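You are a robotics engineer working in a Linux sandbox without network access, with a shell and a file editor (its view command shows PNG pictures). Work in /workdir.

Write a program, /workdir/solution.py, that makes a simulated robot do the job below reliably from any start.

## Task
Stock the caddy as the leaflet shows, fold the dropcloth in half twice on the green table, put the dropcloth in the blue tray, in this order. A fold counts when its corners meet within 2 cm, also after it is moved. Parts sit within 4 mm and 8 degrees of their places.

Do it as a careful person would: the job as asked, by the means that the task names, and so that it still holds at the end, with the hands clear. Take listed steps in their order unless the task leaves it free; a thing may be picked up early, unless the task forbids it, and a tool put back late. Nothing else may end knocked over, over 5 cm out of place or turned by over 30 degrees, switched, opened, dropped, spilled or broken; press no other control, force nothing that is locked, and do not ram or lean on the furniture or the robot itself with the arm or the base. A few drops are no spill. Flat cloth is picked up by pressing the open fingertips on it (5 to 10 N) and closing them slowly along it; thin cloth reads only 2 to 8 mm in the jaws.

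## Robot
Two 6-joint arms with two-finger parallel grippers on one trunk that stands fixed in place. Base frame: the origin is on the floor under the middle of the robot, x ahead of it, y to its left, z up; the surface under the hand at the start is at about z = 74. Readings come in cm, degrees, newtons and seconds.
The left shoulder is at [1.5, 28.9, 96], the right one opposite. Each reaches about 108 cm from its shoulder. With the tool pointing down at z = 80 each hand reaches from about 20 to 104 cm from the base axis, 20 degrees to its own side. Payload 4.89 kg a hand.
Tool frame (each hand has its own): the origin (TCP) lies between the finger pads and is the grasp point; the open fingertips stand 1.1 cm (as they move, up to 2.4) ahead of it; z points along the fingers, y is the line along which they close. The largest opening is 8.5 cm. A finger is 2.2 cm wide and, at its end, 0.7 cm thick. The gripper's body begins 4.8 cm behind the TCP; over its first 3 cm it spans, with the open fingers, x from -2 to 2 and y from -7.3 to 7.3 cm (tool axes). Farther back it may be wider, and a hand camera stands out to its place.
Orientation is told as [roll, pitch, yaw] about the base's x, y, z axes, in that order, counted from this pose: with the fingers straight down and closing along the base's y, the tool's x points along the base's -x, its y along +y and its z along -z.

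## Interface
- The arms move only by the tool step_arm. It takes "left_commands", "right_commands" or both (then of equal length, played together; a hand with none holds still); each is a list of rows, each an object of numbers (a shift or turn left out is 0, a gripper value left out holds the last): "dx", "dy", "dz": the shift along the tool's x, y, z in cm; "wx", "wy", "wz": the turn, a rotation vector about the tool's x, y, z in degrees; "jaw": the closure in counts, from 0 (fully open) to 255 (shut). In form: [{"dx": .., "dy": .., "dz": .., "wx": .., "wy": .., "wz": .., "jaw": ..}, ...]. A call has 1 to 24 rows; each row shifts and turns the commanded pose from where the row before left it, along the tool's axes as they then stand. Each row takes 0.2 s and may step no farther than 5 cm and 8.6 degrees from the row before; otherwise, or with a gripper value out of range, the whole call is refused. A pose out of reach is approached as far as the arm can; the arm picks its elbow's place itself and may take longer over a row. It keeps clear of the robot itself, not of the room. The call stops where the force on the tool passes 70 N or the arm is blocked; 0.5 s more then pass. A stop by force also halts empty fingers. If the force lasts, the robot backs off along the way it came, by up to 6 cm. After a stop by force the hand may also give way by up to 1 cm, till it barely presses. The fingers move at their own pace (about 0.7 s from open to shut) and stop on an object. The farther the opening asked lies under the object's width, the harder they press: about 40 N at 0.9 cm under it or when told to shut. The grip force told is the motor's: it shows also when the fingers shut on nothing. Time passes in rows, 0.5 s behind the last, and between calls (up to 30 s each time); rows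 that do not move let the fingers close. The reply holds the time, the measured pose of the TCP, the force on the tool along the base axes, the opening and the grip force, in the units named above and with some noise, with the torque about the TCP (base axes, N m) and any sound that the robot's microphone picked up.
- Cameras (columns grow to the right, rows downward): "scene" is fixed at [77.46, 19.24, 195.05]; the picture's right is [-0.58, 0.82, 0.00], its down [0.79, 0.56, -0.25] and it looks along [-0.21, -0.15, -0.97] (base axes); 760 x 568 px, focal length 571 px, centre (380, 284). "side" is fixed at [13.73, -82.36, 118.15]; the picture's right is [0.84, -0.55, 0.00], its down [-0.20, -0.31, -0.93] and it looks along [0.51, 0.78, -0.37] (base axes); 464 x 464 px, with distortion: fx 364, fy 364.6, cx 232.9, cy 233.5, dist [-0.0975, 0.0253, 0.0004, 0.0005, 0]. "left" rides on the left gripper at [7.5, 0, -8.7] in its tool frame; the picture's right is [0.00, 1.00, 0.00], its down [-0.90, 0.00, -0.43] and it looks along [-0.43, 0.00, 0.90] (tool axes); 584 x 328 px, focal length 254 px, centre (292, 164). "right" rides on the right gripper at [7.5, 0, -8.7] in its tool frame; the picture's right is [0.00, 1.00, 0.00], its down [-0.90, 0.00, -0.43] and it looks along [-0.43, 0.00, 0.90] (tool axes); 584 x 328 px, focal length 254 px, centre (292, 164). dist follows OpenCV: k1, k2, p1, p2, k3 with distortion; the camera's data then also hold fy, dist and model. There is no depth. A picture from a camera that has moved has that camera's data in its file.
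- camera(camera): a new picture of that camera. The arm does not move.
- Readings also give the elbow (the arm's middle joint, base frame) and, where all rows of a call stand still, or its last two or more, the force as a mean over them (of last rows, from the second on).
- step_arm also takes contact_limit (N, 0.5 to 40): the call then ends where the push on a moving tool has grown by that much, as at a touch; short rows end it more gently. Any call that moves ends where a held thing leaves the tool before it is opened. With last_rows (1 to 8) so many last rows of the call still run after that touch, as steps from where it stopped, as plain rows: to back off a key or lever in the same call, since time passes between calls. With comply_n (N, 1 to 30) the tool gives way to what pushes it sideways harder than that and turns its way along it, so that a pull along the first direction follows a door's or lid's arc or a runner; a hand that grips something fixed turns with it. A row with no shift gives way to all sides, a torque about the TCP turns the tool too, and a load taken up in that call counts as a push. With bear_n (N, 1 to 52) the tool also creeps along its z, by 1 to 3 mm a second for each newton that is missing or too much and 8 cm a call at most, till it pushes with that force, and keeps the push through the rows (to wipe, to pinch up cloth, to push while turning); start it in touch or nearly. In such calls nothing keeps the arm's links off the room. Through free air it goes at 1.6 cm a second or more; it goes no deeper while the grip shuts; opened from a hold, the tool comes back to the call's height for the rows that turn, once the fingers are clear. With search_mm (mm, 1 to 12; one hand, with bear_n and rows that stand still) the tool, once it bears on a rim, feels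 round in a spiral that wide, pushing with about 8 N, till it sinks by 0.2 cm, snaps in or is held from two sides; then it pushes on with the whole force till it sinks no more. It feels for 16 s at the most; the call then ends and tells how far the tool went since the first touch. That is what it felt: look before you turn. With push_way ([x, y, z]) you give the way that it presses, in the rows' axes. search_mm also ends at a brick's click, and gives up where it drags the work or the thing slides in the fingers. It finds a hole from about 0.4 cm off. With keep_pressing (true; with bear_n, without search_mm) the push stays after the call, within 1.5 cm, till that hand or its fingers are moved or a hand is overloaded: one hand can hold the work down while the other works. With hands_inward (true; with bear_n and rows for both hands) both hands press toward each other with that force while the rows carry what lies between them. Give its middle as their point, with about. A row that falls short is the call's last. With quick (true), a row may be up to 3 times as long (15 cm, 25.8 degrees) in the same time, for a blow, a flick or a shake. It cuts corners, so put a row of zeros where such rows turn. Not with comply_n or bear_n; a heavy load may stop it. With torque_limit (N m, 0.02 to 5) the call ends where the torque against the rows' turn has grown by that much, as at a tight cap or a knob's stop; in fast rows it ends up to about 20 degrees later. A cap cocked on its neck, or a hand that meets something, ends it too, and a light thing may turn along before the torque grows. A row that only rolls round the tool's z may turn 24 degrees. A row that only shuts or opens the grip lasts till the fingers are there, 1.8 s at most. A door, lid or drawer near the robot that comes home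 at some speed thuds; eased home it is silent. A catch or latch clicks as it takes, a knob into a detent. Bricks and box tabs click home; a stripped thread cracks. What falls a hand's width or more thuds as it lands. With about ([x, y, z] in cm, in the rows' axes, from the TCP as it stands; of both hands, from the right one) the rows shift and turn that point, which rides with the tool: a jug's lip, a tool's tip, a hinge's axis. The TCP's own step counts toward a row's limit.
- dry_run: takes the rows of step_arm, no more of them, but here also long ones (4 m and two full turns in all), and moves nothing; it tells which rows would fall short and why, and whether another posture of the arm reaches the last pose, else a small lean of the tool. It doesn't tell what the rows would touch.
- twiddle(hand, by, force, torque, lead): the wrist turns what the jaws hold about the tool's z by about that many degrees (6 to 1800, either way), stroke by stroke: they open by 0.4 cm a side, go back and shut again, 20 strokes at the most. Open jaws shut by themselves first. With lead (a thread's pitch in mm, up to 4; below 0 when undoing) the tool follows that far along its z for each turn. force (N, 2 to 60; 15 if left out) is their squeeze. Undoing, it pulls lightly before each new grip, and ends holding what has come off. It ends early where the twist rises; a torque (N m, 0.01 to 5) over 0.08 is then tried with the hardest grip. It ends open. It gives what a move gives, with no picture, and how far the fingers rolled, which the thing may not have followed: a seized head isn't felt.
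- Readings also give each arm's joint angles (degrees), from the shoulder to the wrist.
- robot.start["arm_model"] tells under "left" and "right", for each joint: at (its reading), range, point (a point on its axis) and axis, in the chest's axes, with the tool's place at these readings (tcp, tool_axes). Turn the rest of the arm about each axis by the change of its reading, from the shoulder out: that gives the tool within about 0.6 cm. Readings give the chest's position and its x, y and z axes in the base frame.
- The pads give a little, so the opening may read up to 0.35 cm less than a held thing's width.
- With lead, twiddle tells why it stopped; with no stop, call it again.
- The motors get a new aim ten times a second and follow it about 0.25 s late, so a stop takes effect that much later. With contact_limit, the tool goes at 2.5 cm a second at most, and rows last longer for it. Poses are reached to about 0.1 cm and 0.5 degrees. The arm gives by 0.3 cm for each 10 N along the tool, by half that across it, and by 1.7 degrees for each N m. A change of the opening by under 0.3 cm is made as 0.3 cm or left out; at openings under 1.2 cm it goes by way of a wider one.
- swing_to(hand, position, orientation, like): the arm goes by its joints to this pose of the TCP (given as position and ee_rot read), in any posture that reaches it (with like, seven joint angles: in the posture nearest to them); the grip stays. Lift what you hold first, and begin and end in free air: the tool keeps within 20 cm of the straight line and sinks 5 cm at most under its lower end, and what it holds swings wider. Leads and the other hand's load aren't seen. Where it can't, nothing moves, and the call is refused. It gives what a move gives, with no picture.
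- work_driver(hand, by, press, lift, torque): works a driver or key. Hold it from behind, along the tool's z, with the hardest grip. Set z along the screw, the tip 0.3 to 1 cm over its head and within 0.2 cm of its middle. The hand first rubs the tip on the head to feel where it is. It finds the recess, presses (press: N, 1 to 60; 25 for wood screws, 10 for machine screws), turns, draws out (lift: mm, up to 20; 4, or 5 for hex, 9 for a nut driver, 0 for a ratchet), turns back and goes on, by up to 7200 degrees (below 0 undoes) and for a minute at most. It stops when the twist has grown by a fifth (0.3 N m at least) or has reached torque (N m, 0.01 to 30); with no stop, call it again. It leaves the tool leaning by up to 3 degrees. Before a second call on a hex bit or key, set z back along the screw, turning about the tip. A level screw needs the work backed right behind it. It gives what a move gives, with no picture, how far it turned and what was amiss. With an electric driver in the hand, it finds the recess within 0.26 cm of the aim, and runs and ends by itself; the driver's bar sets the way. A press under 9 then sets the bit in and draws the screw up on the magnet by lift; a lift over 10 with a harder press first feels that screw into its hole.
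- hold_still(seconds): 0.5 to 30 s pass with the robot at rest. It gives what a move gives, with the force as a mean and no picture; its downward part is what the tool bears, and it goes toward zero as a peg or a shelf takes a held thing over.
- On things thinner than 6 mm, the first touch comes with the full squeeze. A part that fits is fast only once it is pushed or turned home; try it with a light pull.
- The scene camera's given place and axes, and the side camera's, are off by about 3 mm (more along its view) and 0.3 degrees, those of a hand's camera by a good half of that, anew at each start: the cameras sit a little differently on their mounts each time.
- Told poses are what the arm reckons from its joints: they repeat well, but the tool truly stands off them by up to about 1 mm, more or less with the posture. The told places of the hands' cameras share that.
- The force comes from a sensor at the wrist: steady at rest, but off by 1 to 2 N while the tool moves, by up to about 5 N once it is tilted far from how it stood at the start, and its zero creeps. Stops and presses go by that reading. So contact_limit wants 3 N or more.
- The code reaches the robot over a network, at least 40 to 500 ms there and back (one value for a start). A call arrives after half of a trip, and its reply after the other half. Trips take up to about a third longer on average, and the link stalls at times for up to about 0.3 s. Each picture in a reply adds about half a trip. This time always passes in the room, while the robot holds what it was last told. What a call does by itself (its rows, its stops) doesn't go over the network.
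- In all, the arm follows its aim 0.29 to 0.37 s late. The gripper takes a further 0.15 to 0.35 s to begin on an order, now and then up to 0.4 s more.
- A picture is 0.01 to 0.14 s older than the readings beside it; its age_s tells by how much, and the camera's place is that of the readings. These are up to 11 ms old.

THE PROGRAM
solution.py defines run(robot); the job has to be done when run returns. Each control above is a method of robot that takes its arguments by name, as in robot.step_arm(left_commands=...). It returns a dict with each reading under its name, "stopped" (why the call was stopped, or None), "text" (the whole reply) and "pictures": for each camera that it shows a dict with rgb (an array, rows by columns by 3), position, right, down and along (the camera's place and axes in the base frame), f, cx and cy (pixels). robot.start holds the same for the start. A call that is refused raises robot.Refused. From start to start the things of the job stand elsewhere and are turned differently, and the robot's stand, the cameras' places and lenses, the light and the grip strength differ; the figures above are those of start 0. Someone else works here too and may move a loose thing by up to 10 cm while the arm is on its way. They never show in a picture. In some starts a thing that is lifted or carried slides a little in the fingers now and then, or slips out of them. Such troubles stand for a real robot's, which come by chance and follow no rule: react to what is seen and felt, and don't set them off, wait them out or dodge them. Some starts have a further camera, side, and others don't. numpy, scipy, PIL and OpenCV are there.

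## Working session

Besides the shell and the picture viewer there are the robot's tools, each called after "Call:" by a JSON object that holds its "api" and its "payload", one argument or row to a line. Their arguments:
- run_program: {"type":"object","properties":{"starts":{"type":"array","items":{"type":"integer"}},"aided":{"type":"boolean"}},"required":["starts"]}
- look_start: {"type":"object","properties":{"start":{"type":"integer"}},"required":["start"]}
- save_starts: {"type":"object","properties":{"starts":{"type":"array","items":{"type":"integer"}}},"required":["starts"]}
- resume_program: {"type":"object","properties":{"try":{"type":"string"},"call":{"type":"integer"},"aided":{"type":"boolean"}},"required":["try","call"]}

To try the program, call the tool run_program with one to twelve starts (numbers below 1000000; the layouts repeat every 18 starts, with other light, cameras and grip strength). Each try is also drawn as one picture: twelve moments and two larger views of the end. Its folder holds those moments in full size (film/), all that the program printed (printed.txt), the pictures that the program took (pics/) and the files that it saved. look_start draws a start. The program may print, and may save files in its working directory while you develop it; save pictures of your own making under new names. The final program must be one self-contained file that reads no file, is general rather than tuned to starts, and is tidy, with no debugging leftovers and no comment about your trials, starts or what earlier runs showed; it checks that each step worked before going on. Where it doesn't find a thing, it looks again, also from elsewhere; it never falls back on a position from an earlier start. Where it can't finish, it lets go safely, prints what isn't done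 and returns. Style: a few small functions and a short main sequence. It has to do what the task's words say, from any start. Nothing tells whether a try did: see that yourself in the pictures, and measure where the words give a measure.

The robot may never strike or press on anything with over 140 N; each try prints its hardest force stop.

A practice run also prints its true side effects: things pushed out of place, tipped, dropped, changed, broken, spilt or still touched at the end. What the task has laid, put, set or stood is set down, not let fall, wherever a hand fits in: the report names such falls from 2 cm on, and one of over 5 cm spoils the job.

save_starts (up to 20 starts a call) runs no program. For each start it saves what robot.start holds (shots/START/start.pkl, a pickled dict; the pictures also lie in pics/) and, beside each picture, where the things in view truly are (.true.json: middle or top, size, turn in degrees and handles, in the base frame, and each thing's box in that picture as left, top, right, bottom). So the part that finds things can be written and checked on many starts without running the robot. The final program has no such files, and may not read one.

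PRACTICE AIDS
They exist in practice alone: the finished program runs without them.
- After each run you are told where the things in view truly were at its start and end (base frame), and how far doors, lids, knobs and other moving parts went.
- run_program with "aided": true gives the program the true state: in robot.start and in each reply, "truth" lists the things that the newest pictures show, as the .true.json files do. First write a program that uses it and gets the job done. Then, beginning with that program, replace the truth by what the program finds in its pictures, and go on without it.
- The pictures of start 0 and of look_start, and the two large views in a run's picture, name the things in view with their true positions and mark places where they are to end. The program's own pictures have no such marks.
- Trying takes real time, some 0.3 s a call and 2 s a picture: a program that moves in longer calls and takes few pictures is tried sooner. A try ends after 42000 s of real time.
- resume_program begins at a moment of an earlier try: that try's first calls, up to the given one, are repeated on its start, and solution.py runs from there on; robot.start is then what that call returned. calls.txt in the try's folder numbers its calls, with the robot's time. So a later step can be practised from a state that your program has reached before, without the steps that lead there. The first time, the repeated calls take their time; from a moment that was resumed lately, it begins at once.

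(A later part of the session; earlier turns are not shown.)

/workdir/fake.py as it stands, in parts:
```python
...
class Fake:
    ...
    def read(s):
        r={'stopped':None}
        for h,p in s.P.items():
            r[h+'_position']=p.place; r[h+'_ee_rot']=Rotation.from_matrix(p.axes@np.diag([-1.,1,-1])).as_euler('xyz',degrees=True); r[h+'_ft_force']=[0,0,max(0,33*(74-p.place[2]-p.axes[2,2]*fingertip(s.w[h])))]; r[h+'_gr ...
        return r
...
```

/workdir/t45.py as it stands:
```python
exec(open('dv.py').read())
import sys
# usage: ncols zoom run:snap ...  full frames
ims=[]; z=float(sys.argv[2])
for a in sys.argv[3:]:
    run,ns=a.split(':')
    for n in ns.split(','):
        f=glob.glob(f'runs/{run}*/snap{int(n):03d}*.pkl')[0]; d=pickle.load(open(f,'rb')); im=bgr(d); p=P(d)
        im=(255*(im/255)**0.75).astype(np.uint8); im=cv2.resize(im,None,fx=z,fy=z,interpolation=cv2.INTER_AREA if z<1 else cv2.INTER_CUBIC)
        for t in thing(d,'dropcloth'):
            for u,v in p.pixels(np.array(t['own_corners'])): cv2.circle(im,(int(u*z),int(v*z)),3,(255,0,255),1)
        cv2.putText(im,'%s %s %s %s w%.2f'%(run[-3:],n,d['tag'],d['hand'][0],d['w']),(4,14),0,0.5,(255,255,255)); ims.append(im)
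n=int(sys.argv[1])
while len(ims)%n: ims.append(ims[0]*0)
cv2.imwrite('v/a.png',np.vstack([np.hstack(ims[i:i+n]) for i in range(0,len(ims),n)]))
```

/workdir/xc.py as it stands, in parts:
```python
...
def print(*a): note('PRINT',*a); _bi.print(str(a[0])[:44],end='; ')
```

View /workdir/v/b.png

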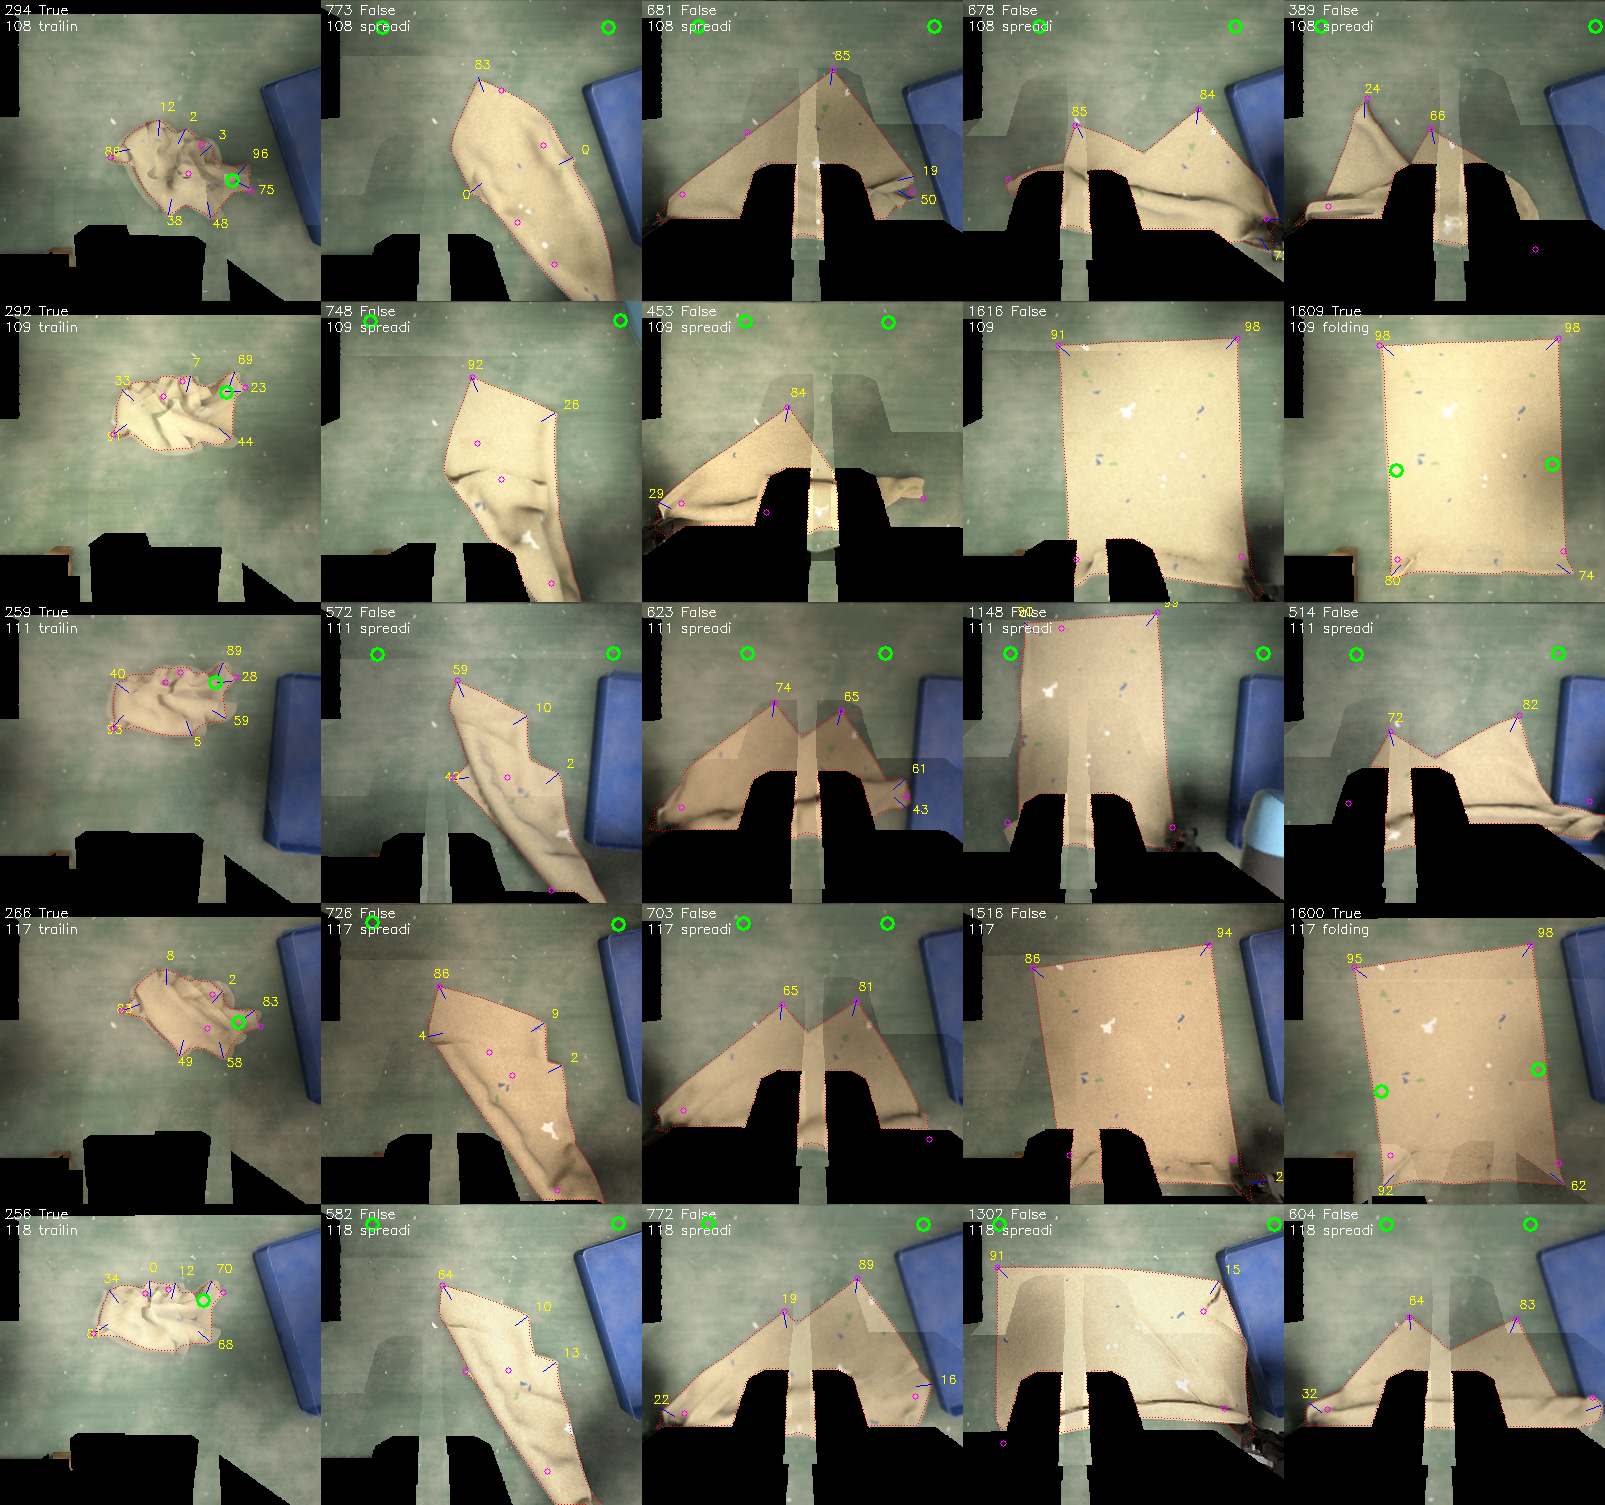

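View /workdir/v/a.png

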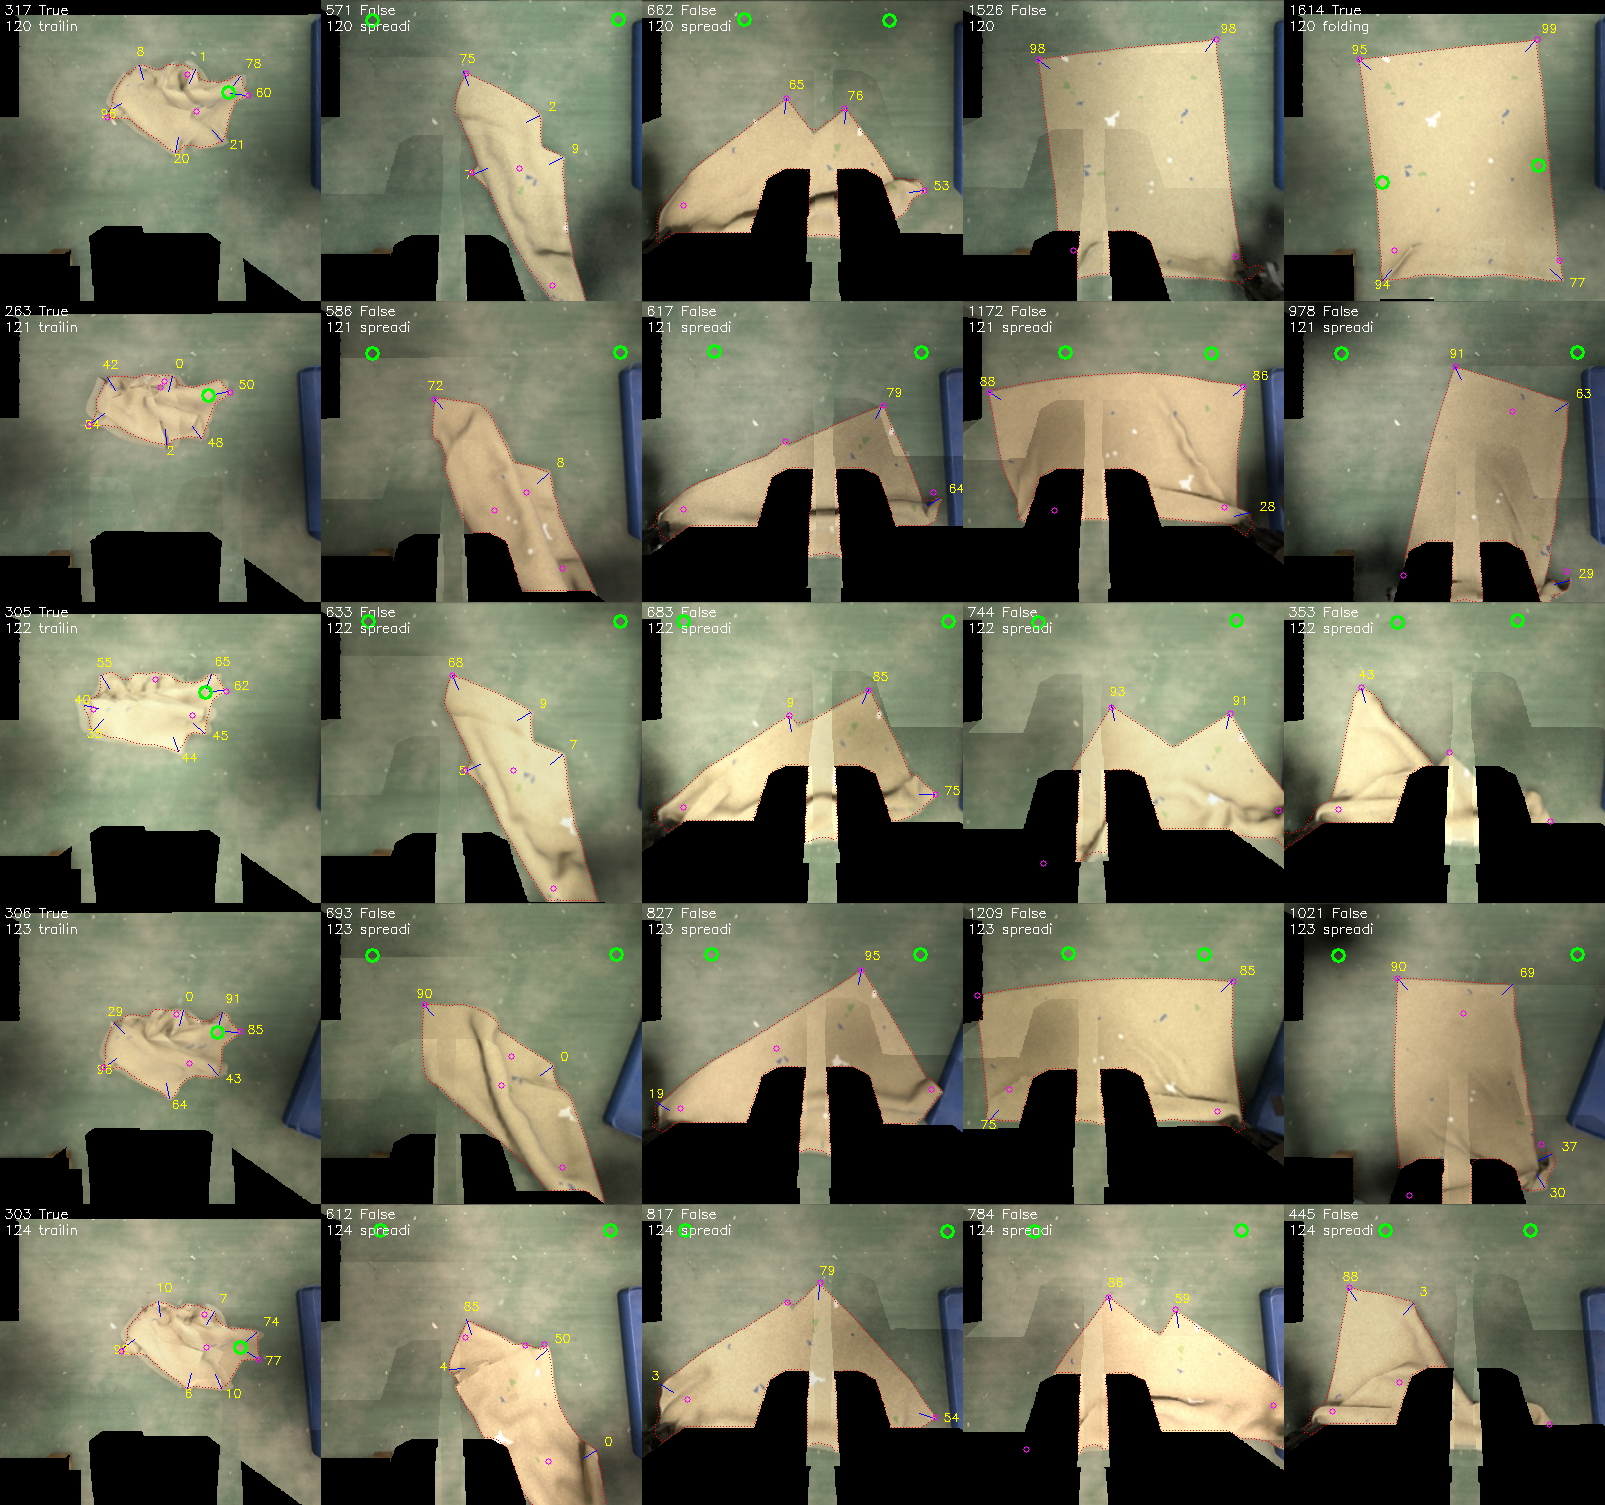

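```bash
cd /workdir && cat > t53.py <<'EOF'
import re,sys,numpy as np
np.set_printoptions(precision=1,suppress=True,linewidth=200)
def cl(l): return np.array([list(map(float,m.split())) for m in re.findall(r'\(([-\d. ]+)\)',l)[:4]])
for s in sys.argv[2:]:
    L=open(f'runs/{sys.argv[1]}_start{s}/log.txt').read().split('\n'); hang=None; print('==',s); fresh='?'
    for l in L:
        if l.startswith('PINCH'): fresh=l[8]
        if l.startswith('CLOTH taut') or l.startswith('CLOTH shaken'): hang=cl(l)
        if l.startswith('PLAN spreading'): P=np.array([list(map(float,m.split()))[:2] for m in re.findall(r'\[([^\]]*)\]',l)]); 
        if l.startswith('CLOTH seen') and hang is not None:
            c=cl(l); top=np.sort(np.argsort(-hang[:,2])[:2]); top=top[np.argsort(-hang[top,1])]
            low=[k for k in range(4) if k not in top]; x=P[-2:,0].mean(); ym=hang[top,1].mean()
            kind={2:'DIAG'}.get(abs(top[1]-top[0]),'LONG' if set(top) in({0,1},{2,3}) else 'SHORT')
            print(kind,'L c%d R c%d'%tuple(top),'fresh',fresh,'x0 %.0f'%P[2:4,0].mean(),*['| c%d hang dx %.1f y %.0f z %.0f -> back %.0f y %.0f z %.1f'%(k,hang[k,0]-P[:2,0].mean(),hang[k,1]-P[:2,1].mean(),hang[k,2]-74,x-c[k,0],c[k,1]-P[-2:,1].mean(),c[k,2]-74) for k in low])
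            hang=None
EOF
python3 t53.py 026 108 109 111 117 118 120 121 122 123 124
```

```text
== 108
DIAG L c3 R c1 fresh r x0 23 | c0 hang dx -12.9 y 9 z 18 -> back 27 y 7 z 0.1 | c2 hang dx -2.4 y -8 z 21 -> back 15 y -10 z 0.1
DIAG L c3 R c1 fresh l x0 23 | c0 hang dx -3.0 y 12 z 21 -> back 19 y 15 z 0.1 | c2 hang dx 0.8 y -11 z 17 -> back 16 y -10 z 0.1
LONG L c3 R c2 fresh r x0 23 | c0 hang dx -3.1 y 2 z 34 -> back 16 y 1 z 0.1 | c1 hang dx 1.7 y -13 z 22 -> back 22 y -12 z 2.0
DIAG L c0 R c2 fresh l x0 23 | c1 hang dx -7.4 y -10 z 28 -> back 17 y -9 z 0.3 | c3 hang dx -7.5 y 10 z 25 -> back 23 y 11 z 0.1
SHORT L c0 R c3 fresh r x0 23 | c1 hang dx 3.8 y 19 z 8 -> back 42 y 13 z 0.3 | c2 hang dx 0.1 y -14 z 4 -> back 40 y -23 z 0.1
SHORT L c0 R c3 fresh l x0 23 | c1 hang dx 4.8 y 18 z 8 -> back 40 y 19 z 0.3 | c2 hang dx -0.1 y -13 z 4 -> back 43 y -16 z 0.1
LONG L c2 R c3 fresh r x0 23 | c0 hang dx -7.1 y 9 z 34 -> back 20 y 4 z 0.3 | c1 hang dx -6.5 y 4 z 38 -> back 15 y -0 z 0.5
== 109
SHORT L c3 R c0 fresh r x0 33 | c1 hang dx -1.0 y -26 z 40 -> back 1 y -26 z 5.6 | c2 hang dx 3.1 y -6 z 21 -> back 20 y -5 z 0.1
SHORT L c2 R c1 fresh l x0 33 | c0 hang dx 5.6 y -15 z 2 -> back 43 y -21 z 0.1 | c3 hang dx -0.5 y 18 z 4 -> back 44 y 15 z 0.1
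== 111
DIAG L c3 R c1 fresh r x0 20 | c0 hang dx -12.5 y 7 z 22 -> back 20 y 7 z 0.1 | c2 hang dx -7.8 y -7 z 20 -> back 21 y -6 z 0.1
SHORT L c2 R c1 fresh l x0 19 | c0 hang dx 0.3 y -4 z 7 -> back 41 y -6 z 0.1 | c3 hang dx 1.0 y 13 z 4 -> back 44 y 13 z 0.1
DIAG L c2 R c0 fresh r x0 20 | c1 hang dx 3.8 y 11 z 17 -> back 19 y 13 z 0.1 | c3 hang dx -9.0 y -15 z 26 -> back 16 y -13 z 0.1
LONG L c2 R c3 fresh r x0 19 | c0 hang dx 6.1 y -21 z 14 -> back 23 y -27 z 2.0 | c1 hang dx 16.7 y 17 z 18 -> back 23 y 16 z 0.1
LONG L c2 R c3 fresh r x0 19 | c0 hang dx -11.5 y -17 z 24 -> back 19 y -18 z 0.3 | c1 hang dx 17.2 y 10 z 20 -> back 19 y 11 z 0.1
DIAG L c1 R c3 fresh l x0 19 | c0 hang dx -4.7 y -13 z 23 -> back 16 y -12 z 0.1 | c2 hang dx 3.7 y 12 z 15 -> back 19 y 12 z 0.1
LONG L c1 R c0 fresh r x0 19 | c2 hang dx 17.0 y 19 z 25 -> back 23 y 18 z 0.1 | c3 hang dx 13.4 y -20 z 23 -> back 27 y -19 z 0.1
SHORT L c3 R c0 fresh l x0 19 | c1 hang dx 5.9 y -4 z 8 -> back 38 y -7 z 0.1 | c2 hang dx 2.5 y 15 z 5 -> back 44 y 11 z 0.1
DIAG L c3 R c1 fresh r x0 20 | c0 hang dx 6.7 y 13 z 15 -> back 20 y 15 z 0.6 | c2 hang dx -0.1 y -13 z 25 -> back 16 y -12 z 0.1
== 117
DIAG L c3 R c1 fresh r x0 28 | c0 hang dx -9.3 y 9 z 19 -> back 22 y 9 z 0.1 | c2 hang dx -11.2 y -6 z 21 -> back 21 y -5 z 0.1
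SHORT L c2 R c1 fresh l x0 28 | c0 hang dx 6.0 y -19 z 6 -> back 39 y -24 z 0.1 | c3 hang dx -1.5 y 15 z 4 -> back 44 y 12 z 0.8
== 118
DIAG L c3 R c1 fresh r x0 33 | c0 hang dx -16.3 y 9 z 20 -> back 27 y 10 z 0.1 | c2 hang dx -6.2 y -6 z 20 -> back 20 y -5 z 0.1
LONG L c0 R c1 fresh l x0 33 | c2 hang dx 0.9 y -25 z 14 -> back 29 y -23 z 0.1 | c3 hang dx 10.6 y 24 z 14 -> back 20 y 18 z 0.9
DIAG L c0 R c2 fresh r x0 33 | c1 hang dx -6.7 y -10 z 20 -> back 19 y -11 z 0.8 | c3 hang dx -8.9 y 12 z 20 -> back 18 y 10 z 0.1
SHORT L c1 R c2 fresh l x0 33 | c0 hang dx 3.6 y 11 z 5 -> back 41 y -4 z 0.1 | c3 hang dx 6.7 y -11 z 11 -> back 21 y -22 z 0.1
DIAG L c1 R c3 fresh r x0 33 | c0 hang dx -1.9 y -16 z 25 -> back 15 y -13 z 0.1 | c2 hang dx 0.1 y 12 z 17 -> back 16 y 6 z 0.1
LONG L c1 R c0 fresh r x0 33 | c2 hang dx 10.0 y 8 z 16 -> back 23 y 11 z 0.1 | c3 hang dx 9.0 y -24 z 13 -> back 26 y -24 z 0.7
SHORT L c1 R c2 fresh r x0 33 | c0 hang dx 0.8 y 1 z 20 -> back 23 y -3 z 1.6 | c3 hang dx -0.1 y -12 z 14 -> back 31 y -14 z 0.1
LONG L c3 R c2 fresh l x0 33 | c0 hang dx -1.4 y 19 z 20 -> back 30 y 13 z 0.1 | c1 hang dx 5.2 y -13 z 20 -> back 22 y -17 z 0.1
== 120
DIAG L c3 R c1 fresh r x0 33 | c0 hang dx -12.9 y 7 z 23 -> back 20 y 7 z 0.1 | c2 hang dx -12.1 y -4 z 23 -> back 22 y -5 z 0.1
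SHORT L c2 R c1 fresh l x0 33 | c0 hang dx 1.9 y -20 z 6 -> back 40 y -23 z 0.1 | c3 hang dx -0.5 y 15 z 4 -> back 44 y 13 z 0.1
LONG L c2 R c3 fresh r x0 33 | c0 hang dx -4.0 y -10 z 35 -> back 16 y -11 z 0.1 | c1 hang dx -2.2 y -7 z 31 -> back 12 y -6 z 0.1
LONG L c0 R c1 fresh l x0 33 | c2 hang dx -3.2 y 8 z 27 -> back 33 y -3 z 0.1 | c3 hang dx -5.8 y 11 z 29 -> back 21 y 9 z 1.9
DIAG L c3 R c1 fresh r x0 33 | c0 hang dx -1.7 y 14 z 26 -> back 11 y 11 z 0.1 | c2 hang dx -13.7 y -9 z 19 -> back 25 y -11 z 0.1
SHORT L c2 R c1 fresh l x0 33 | c0 hang dx 12.7 y -15 z 7 -> back 39 y -23 z 0.1 | c3 hang dx 2.6 y 15 z 4 -> back 44 y 12 z 0.1
== 121
DIAG L c3 R c1 fresh r x0 20 | c0 hang dx -2.0 y 12 z 17 -> back 20 y 14 z 0.1 | c2 hang dx -2.5 y -5 z 22 -> back 13 y -5 z 0.2
LONG L c0 R c1 fresh l x0 19 | c2 hang dx 6.3 y -26 z 13 -> back 23 y -26 z 0.8 | c3 hang dx 13.1 y 25 z 15 -> back 24 y 25 z 0.1
SHORT L c0 R c3 fresh r x0 19 | c1 hang dx 2.9 y 6 z 12 -> back 33 y 6 z 0.1 | c2 hang dx 4.1 y -10 z 5 -> back 42 y -6 z 0.1
DIAG L c1 R c3 fresh l x0 19 | c0 hang dx 16.9 y -9 z 21 -> back 19 y -17 z 0.1 | c2 hang dx -2.1 y 17 z 28 -> back 14 y 14 z 0.1
LONG L c2 R c3 fresh l x0 19 | c0 hang dx 9.3 y -11 z 15 -> back 23 y -12 z 0.1 | c1 hang dx 4.5 y 24 z 13 -> back 24 y 23 z 1.2
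SHORT L c0 R c3 fresh l x0 19 | c1 hang dx 1.6 y 11 z 13 -> back 35 y 5 z 0.3 | c2 hang dx 0.4 y -3 z 21 -> back 24 y 1 z 0.1
DIAG L c0 R c2 fresh r x0 19 | c1 hang dx 0.3 y -14 z 38 -> back 8 y -11 z 0.2 | c3 hang dx 17.7 y 8 z 28 -> back 21 y 9 z 0.1
DIAG L c0 R c2 fresh r x0 19 | c1 hang dx 0.7 y -11 z 29 -> back 7 y -9 z 0.2 | c3 hang dx 11.4 y 4 z 20 -> back 18 y 7 z 0.1
SHORT L c0 R c3 fresh r x0 19 | c1 hang dx 8.7 y -9 z 31 -> back 15 y -2 z 0.1 | c2 hang dx 10.9 y -12 z 15 -> back 33 y 2 z 0.4
== 122
DIAG L c3 R c1 fresh r x0 28 | c0 hang dx -1.9 y 10 z 18 -> back 24 y 11 z 0.1 | c2 hang dx 0.4 y -7 z 21 -> back 19 y -5 z 0.1
DIAG L c3 R c1 fresh l x0 28 | c0 hang dx 3.1 y 14 z 24 -> back 19 y 18 z 0.1 | c2 hang dx -1.0 y -10 z 19 -> back 20 y -5 z 0.1
LONG L c3 R c2 fresh r x0 28 | c0 hang dx -3.3 y 3 z 36 -> back 11 y 2 z 0.3 | c1 hang dx -1.3 y -19 z 22 -> back 24 y -15 z 0.1
SHORT L c1 R c2 fresh l x0 28 | c0 hang dx 8.1 y 11 z 6 -> back 39 y 11 z 0.1 | c3 hang dx 3.9 y -0 z 12 -> back 33 y 0 z 0.1
DIAG L c1 R c3 fresh r x0 28 | c0 hang dx -5.0 y -19 z 27 -> back 13 y -17 z 0.1 | c2 hang dx 13.9 y 15 z 28 -> back 9 y 17 z 1.1
== 123
DIAG L c3 R c1 fresh r x0 20 | c0 hang dx 1.6 y 11 z 17 -> back 28 y 11 z 0.1 | c2 hang dx -3.6 y -5 z 23 -> back 12 y -6 z 0.1
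LONG L c0 R c1 fresh l x0 19 | c2 hang dx 12.3 y -26 z 15 -> back 23 y -27 z 1.1 | c3 hang dx 9.3 y 24 z 14 -> back 26 y 24 z 0.1
SHORT L c0 R c3 fresh r x0 19 | c1 hang dx 1.8 y 4 z 11 -> back 33 y -4 z 1.0 | c2 hang dx -1.6 y -12 z 4 -> back 40 y -17 z 0.1
DIAG L c1 R c3 fresh l x0 19 | c0 hang dx 3.7 y -12 z 15 -> back 18 y -10 z 0.1 | c2 hang dx -3.2 y 17 z 27 -> back 13 y 13 z 0.1
LONG L c2 R c3 fresh l x0 19 | c0 hang dx 12.6 y -19 z 15 -> back 25 y -19 z 0.1 | c1 hang dx 12.3 y 22 z 15 -> back 25 y 23 z 0.6
SHORT L c0 R c3 fresh l x0 19 | c1 hang dx -0.1 y 8 z 9 -> back 38 y 4 z 1.2 | c2 hang dx 0.4 y -5 z 18 -> back 28 y -5 z 0.6
LONG L c0 R c1 fresh r x0 19 | c2 hang dx 13.1 y -24 z 15 -> back 22 y -26 z 0.1 | c3 hang dx 11.9 y 13 z 16 -> back 23 y 11 z 0.1
SHORT L c0 R c3 fresh r x0 19 | c1 hang dx -0.2 y 1 z 24 -> back 21 y -1 z 0.1 | c2 hang dx -0.7 y -13 z 14 -> back 34 y -9 z 0.1
LONG L c2 R c3 fresh l x0 19 | c0 hang dx 3.3 y -16 z 19 -> back 27 y -15 z 0.1 | c1 hang dx -0.8 y 19 z 20 -> back 28 y 18 z 0.2
SHORT L c2 R c1 fresh r x0 19 | c0 hang dx 1.3 y -17 z 4 -> back 40 y -23 z 0.1 | c3 hang dx 9.3 y 13 z 6 -> back 43 y 1 z 0.1
== 124
DIAG L c3 R c1 fresh r x0 23 | c0 hang dx -5.1 y 3 z 23 -> back 26 y 4 z 0.1 | c2 hang dx -4.4 y -4 z 28 -> back 22 y -3 z 0.1
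DIAG L c3 R c1 fresh l x0 23 | c0 hang dx -9.9 y 6 z 23 -> back 20 y 7 z 0.1 | c2 hang dx -14.8 y -9 z 22 -> back 23 y -6 z 0.1
LONG L c3 R c2 fresh r x0 23 | c0 hang dx -4.1 y -7 z 34 -> back 6 y -8 z 0.7 | c1 hang dx 16.5 y -11 z 18 -> back 25 y -18 z 0.1
SHORT L c1 R c2 fresh l x0 23 | c0 hang dx -0.0 y 11 z 4 -> back 43 y 7 z 0.1 | c3 hang dx 1.5 y -7 z 10 -> back 36 y -7 z 0.1
DIAG L c1 R c3 fresh r x0 23 | c0 hang dx -2.6 y -17 z 26 -> back 12 y -12 z 0.1 | c2 hang dx 7.6 y 12 z 17 -> back 21 y 14 z 0.1
SHORT L c1 R c2 fresh r x0 23 | c0 hang dx -0.3 y -0 z 13 -> back 33 y 2 z 1.6 | c3 hang dx -0.9 y -9 z 4 -> back 42 y -9 z 0.6
LONG L c3 R c2 fresh l x0 23 | c0 hang dx 7.6 y 23 z 12 -> back 26 y 25 z 0.1 | c1 hang dx 15.3 y -19 z 16 -> back 25 y -19 z 0.1
SHORT L c1 R c2 fresh l x0 23 | c0 hang dx -0.7 y 14 z 7 -> back 41 y 3 z 0.1 | c3 hang dx 2.8 y -3 z 14 -> back 28 y -9 z 2.3
LONG L c1 R c0 fresh r x0 23 | c2 hang dx 11.6 y 15 z 15 -> back 25 y 14 z 0.1 | c3 hang dx 7.4 y -21 z 12 -> back 26 y -20 z 2.3
```

```bash
cd /workdir && grep -n -A42 "STATE 0 True" runs/026_start120/log.txt | cut -c1-250 | head -48; grep -n -A42 "STATE 0 True" runs/026_start117/log.txt | grep -E "CLOTH|PINCH|PLAN|FOLD|snap" | cut -c1-250
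```

```text
356:STATE 0 True 
357-PLAN folding_plans ([73.75 13.08] [ 77.19 -18.19]) 0 31.86 ([ 32.59   8.97 103.97] [ 32.59 -22.88 103.97]) ([70.64  8.97 77.44] [ 70.64 -22.88  77.44])
358-  > take_hold l 19 [73.8, 13.09, 77.64] [-0.1, 0.0, 96.3] F [0.1, -0.4, -0.8] w 5.04 0.0 t 458.6 3266 
359-  > take_hold r 19 [77.01, -18.15, 77.58] [-0.5, 0.1, -83.9] F [0.0, 0.1, 0.3] w 5.04 0.1 t 458.6 3266 
360-  snap 63 peek l
361-  snap 64 peek r
362-CLOTH over ((52.40 -22.90 74.10) (90.70 -15.90 74.20) (92.70 17.20 74.20) (48.40 12.70 74.10)) 0.88 77.40 sides [38.93 33.16 44.53 35.82] diag [56.85 51.06]
363- 
364-  > take_hold l 5 [73.8, 13.07, 76.28] [-0.1, 0.0, 96.3] F [0.2, -0.2, 1.9] w 5.04 0.9 t 460.9 3279 
365-  > take_hold r 5 [77.04, -18.1, 76.36] [-0.2, 0.1, -83.9] F [-0.8, -1.4, 5.0] w 5.08 0.2 t 460.9 3279 
366-  > play l 3 [73.82, 13.06, 76.26] [-0.1, 0.0, 96.3] F [-0.5, 0.1, 6.1] w 5.08 0.2 t 463.1 3299 
367-  > play r 3 [77.04, -18.11, 76.35] [0.0, 0.1, -83.9] F [-0.3, -0.8, 7.4] w 5.04 0.2 t 463.1 3299 
368-  > play l 12 [73.85, 13.04, 76.58] [0.0, -0.1, 96.3] F [-0.6, -0.3, 5.2] w 0.48 2.3 t 472.2 3419 
369-  > play r 12 [77.13, -18.07, 76.92] [0.0, -0.2, -83.9] F [-1.3, 0.0, 13.5] w 0.64 23.5 t 472.2 3419 
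370-  > take_hold l 3 [73.74, 13.1, 78.82] [0.0, -0.1, 96.3] F [0.0, 0.8, -0.5] w 0.24 29.2 t 474.4 3453 
371-  > take_hold r 3 [77.01, -18.09, 78.77] [0.0, 0.0, -83.9] F [-0.3, -0.7, -0.7] w 0.24 11.2 t 474.4 3453 
372-  snap 65 peek l
373-  snap 66 peek r
374-CLOTH pinched ((55.30 -23.30 74.10) (89.10 -15.70 74.20) (89.60 17.80 74.20) (50.10 12.10 74.10)) 0.81 78.10 sides [34.64 33.5  39.91 35.78] diag [53.53 47.89]
375-PINCH ((l [73.75 13.08] 96.27 0.24 29.20) (r [ 77.19 -18.19] -83.73 0.24 11.20)) 
376-  > lead l 21 [32.61, 8.95, 103.89] [0.2, -0.2, 90.1] F [0.3, -0.3, -0.6] w 0.24 29.1 t 479.8 3536 
377-  > lead r 21 [32.71, -22.94, 104.18] [-0.4, 0.2, -89.9] F [-0.3, -0.1, -0.7] w 0.24 10.5 t 479.8 3536 
378-  snap 67 peek l
379-CLOTH hung ((32.10 -25.60 78.60) (34.90 -21.30 75.70) (33.40 12.60 77.60) (31.60 10.10 77.40)) 0.06 103.20 sides [ 5.89 33.99  3.09 35.72] diag [38.24 31.62]
380- 
381-  > lead l 23 [70.69, 9.0, 77.45] [25.0, 0.0, 90.2] F [0.1, -1.0, -0.4] w 0.24 29.1 t 485.5 3619 
382-  > lead r 23 [70.73, -22.97, 77.52] [-25.0, -0.1, -90.1] F [0.7, 0.6, 0.2] w 0.24 11.6 t 485.5 3619 
383-RELEASE ((l [69.59  8.97] 1.20 0.24) (r [ 69.59 -22.88] 1.20 0.24))
384-  > let_go_of_cloth l 1 [70.67, 8.99, 77.42] [25.0, 0.0, 90.2] F [-0.1, -0.4, 0.0] w 3.25 0.1 t 487.1 3641 
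385-  > let_go_of_cloth r 1 [70.71, -22.97, 77.5] [-25.0, -0.1, -90.1] F [0.5, 0.1, 0.4] w 3.25 0.1 t 487.1 3641 
386-  > let_go_of_cloth l 8 [71.05, 8.99, 94.03] [0.1, 0.2, 90.1] F [0.5, -0.1, -0.2] w 4.56 0.1 t 489.6 3657 
387-  > let_go_of_cloth r 8 [71.11, -23.01, 94.11] [-0.1, 0.0, -90.2] F [-0.4, -0.4, -0.3] w 4.52 0.0 t 489.6 3657 
388-  > look_down l 12 [68.78, 8.07, 113.51] [0.0, 15.1, -0.2] F [-0.6, 0.3, 0.2] w 1.44 0.0 t 493.1 3674 
389-  > look_down r 12 [68.75, -22.05, 113.66] [-0.2, 14.7, 0.1] F [-0.3, -0.2, -0.6] w 1.52 0.1 t 493.1 3674 
390-  snap 68 look_down l
391-  snap 69 look_down r
392-  unreachable ((l ([ 80.75   8.05 113.56])))
393-  unreachable ((r ([ 80.75 -21.95 113.56])))
394-  > look_down l 2 [73.76, 8.08, 114.59] [0.1, 5.3, -0.1] F [0.2, -0.1, -0.9] w 1.44 0.0 t 495.4 3685 
395-  > look_down r 2 [73.73, -22.03, 114.67] [-0.2, 5.2, 0.0] F [-0.8, 0.2, -0.4] w 1.52 0.1 t 495.4 3685 
396-  snap 70 look_down l
397-  snap 71 look_down r
398-  > look_down l 4 [57.88, 8.03, 113.57] [0.1, 15.0, -0.1] F [0.3, 0.5, -0.5] w 1.44 0.0 t 497.8 3696 
--
636:STATE 0 True 
637-PLAN folding_plans ([73.11 14.52] [ 78.53 -16.92]) 0 32.30 ([ 32.59   9.2  103.97] [ 32.59 -23.11 103.97]) ([70.64  9.2  77.44] [ 70.64 -23.11  77.44])
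638-  > take_hold l 19 [73.05, 14.43, 77.63] [0.3, 0.2, 99.6] F [-0.3, -0.4, 0.1] w 5.04 0.0 t 814.1 7503 
639-  > take_hold r 19 [78.58, -16.85, 77.67] [-0.1, -0.1, -80.0] F [0.4, 0.2, 0.5] w 5.04 0.1 t 814.1 7503 
353-PLAN folding_plans ([68.86 23.02] [73.23 -8.39]) 0 32.12 ([ 27.67  17.48 103.97] [ 27.67 -14.64 103.97]) ([65.71 17.48 77.44] [ 65.71 -14.64  77.44])
356-  snap 63 peek l
357-  snap 64 peek r
358-CLOTH over ((48.50 -13.80 74.10) (86.10 -6.60 74.20) (87.60 27.00 74.20) (44.00 21.50 74.80)) 0.88 76.10 sides [38.28 33.63 43.95 35.59] diag [56.51 50.62]
368-  snap 65 peek l
369-  snap 66 peek r
370-CLOTH pinched ((50.40 -13.70 74.10) (83.70 -7.00 74.20) (84.80 27.00 74.20) (46.00 21.70 74.80)) 0.80 78.00 sides [33.97 34.02 39.16 35.68] diag [53.29 47.39]
371-PINCH ((l [68.86 23.02] 97.93 0.23 37.80) (r [73.23 -8.39] -82.07 0.23 38.00)) 
374-  snap 67 peek l
375-CLOTH hung ((26.70 -16.50 77.40) (29.40 -15.30 78.00) (29.50 18.90 77.80) (26.40 18.40 77.90)) 0.06 103.50 sides [ 3.01 34.2   3.14 34.9 ] diag [35.51 33.83]
386-  snap 68 look_down l
387-  snap 69 look_down r
388-CLOTH seen ((40.70 -16.70 74.20) (40.70 -16.40 74.10) (40.60 19.00 74.10) (40.80 18.90 75.00)) 0.51 75.00 sides [ 0.32 35.4   0.93 35.61] diag [35.7  35.31]
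390-FOLD 1 [25.56 25.85] [35.86 35.57] 0.33
391-CLOTH state ((40.70 -16.70 74.20) (40.70 -16.40 74.10) (40.60 19.00 74.10) (40.80 18.90 75.00)) 0.51 75.00 sides [ 0.32 35.4   0.93 35.61] diag [35.7  35.31]
393-PLAN folding_plans ([64.21  1.24] [42.51  1.11]) 0 22.10 ([27.67  4.01 96.47] [ 27.67 -18.09  96.47]) ([58.71  4.01 77.44] [ 58.71 -18.09  77.44])
```

```bash
cd /workdir && grep -h "^PINCH" runs/026_start120/log.txt | cut -c1-150; grep -E "CLOTH (state|hung|over|pinched)|FOLD" runs/026_start120/log.txt | cut -c1-200;  python3 t45.py 3 0.9 026_start120:63,64,65,66,67,68,69,73 026_start117:69
```

```text
PINCH ((l [59.17  7.79] 56.30 1.00 26.70)) 
PINCH ((r [58.77 -8.04] -70.18 0.24 28.80)) 
PINCH ((l [64.35 -8.26] 126.42 0.24 29.00)) 
PINCH ((l [73.75 13.08] 96.27 0.24 29.20) (r [ 77.19 -18.19] -83.73 0.24 11.20)) 
PINCH ((l [48.75  9.8 ] 40.51 0.28 28.80)) 
PINCH ((r [74.05 -7.81] -38.51 0.32 28.70)) 
PINCH ((l [81.63 -1.22] -107.24 0.32 28.40)) 
PINCH ((l [76.77  8.67] -34.73 0.32 28.90)) 
PINCH ((r [59.09 -7.11] -50.99 0.24 28.80)) 
PINCH ((l [ 60.36 -11.85] 141.13 0.24 28.80)) 
PINCH ((l [73.11 14.52] 99.80 0.24 3.30) (r [ 78.53 -16.92] -80.20 0.24 28.70)) 
CLOTH state ((55.50 -0.40 74.10) (64.10 -16.40 75.80) (62.90 1.30 80.80) (59.60 11.70 74.10)) 0.19 82.10 sides [18.24 18.43 12.8  12.78] diag [10.13 28.51]
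CLOTH state ((52.40 -22.90 74.10) (90.70 -15.90 74.20) (92.70 17.20 74.20) (48.40 12.70 74.10)) 0.88 77.40 sides [38.93 33.16 44.53 35.82] diag [56.85 51.06]
CLOTH over ((52.40 -22.90 74.10) (90.70 -15.90 74.20) (92.70 17.20 74.20) (48.40 12.70 74.10)) 0.88 77.40 sides [38.93 33.16 44.53 35.82] diag [56.85 51.06]
CLOTH pinched ((55.30 -23.30 74.10) (89.10 -15.70 74.20) (89.60 17.80 74.20) (50.10 12.10 74.10)) 0.81 78.10 sides [34.64 33.5  39.91 35.78] diag [53.53 47.89]
CLOTH hung ((32.10 -25.60 78.60) (34.90 -21.30 75.70) (33.40 12.60 77.60) (31.60 10.10 77.40)) 0.06 103.20 sides [ 5.89 33.99  3.09 35.72] diag [38.24 31.62]
FOLD 1 [25.31 26.94] [38.48 35.61] 2.71
CLOTH state ((47.20 -25.60 74.10) (43.40 -22.30 74.40) (46.00 12.80 74.10) (45.70 10.10 74.30)) 0.54 75.70 sides [ 5.04 35.2   2.72 35.73] diag [38.42 32.48]
CLOTH state ((86.40 -1.20 74.10) (80.30 -4.50 77.20) (59.70 -1.30 74.10) (71.50 10.60 75.90)) 0.24 80.60 sides [ 7.6  21.08 16.85 19.09] diag [26.7  17.53]
CLOTH state ((54.00 -23.20 74.10) (90.20 -16.10 75.90) (91.30 17.90 74.20) (48.50 12.00 74.10)) 0.86 76.70 sides [36.93 34.06 43.2  35.63] diag [55.5  50.32]
CLOTH over ((54.00 -23.20 74.10) (90.20 -16.10 75.90) (91.30 17.90 74.20) (48.50 12.00 74.10)) 0.86 76.70 sides [36.93 34.06 43.2  35.63] diag [55.5  50.32]
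CLOTH pinched ((55.70 -22.30 74.10) (88.10 -16.00 75.90) (89.70 18.00 74.20) (51.40 13.00 74.10)) 0.78 78.00 sides [33.06 34.08 38.63 35.56] diag [52.73 46.81]
CLOTH hung ((32.60 -24.50 77.40) (36.00 -25.50 79.00) (33.60 8.00 74.60) (33.30 10.60 78.60)) 0.07 103.10 sides [ 3.89 33.87  4.78 35.13] diag [32.64 36.2 ]
FOLD 1 [26.79 25.32] [38.05 35.61] 2.41
CLOTH state ((46.00 -24.70 74.90) (46.40 -27.10 74.10) (43.10 7.90 74.10) (47.00 10.80 74.10)) 0.53 75.80 sides [ 2.56 35.16  4.86 35.52] diag [32.74 37.9 ]
```

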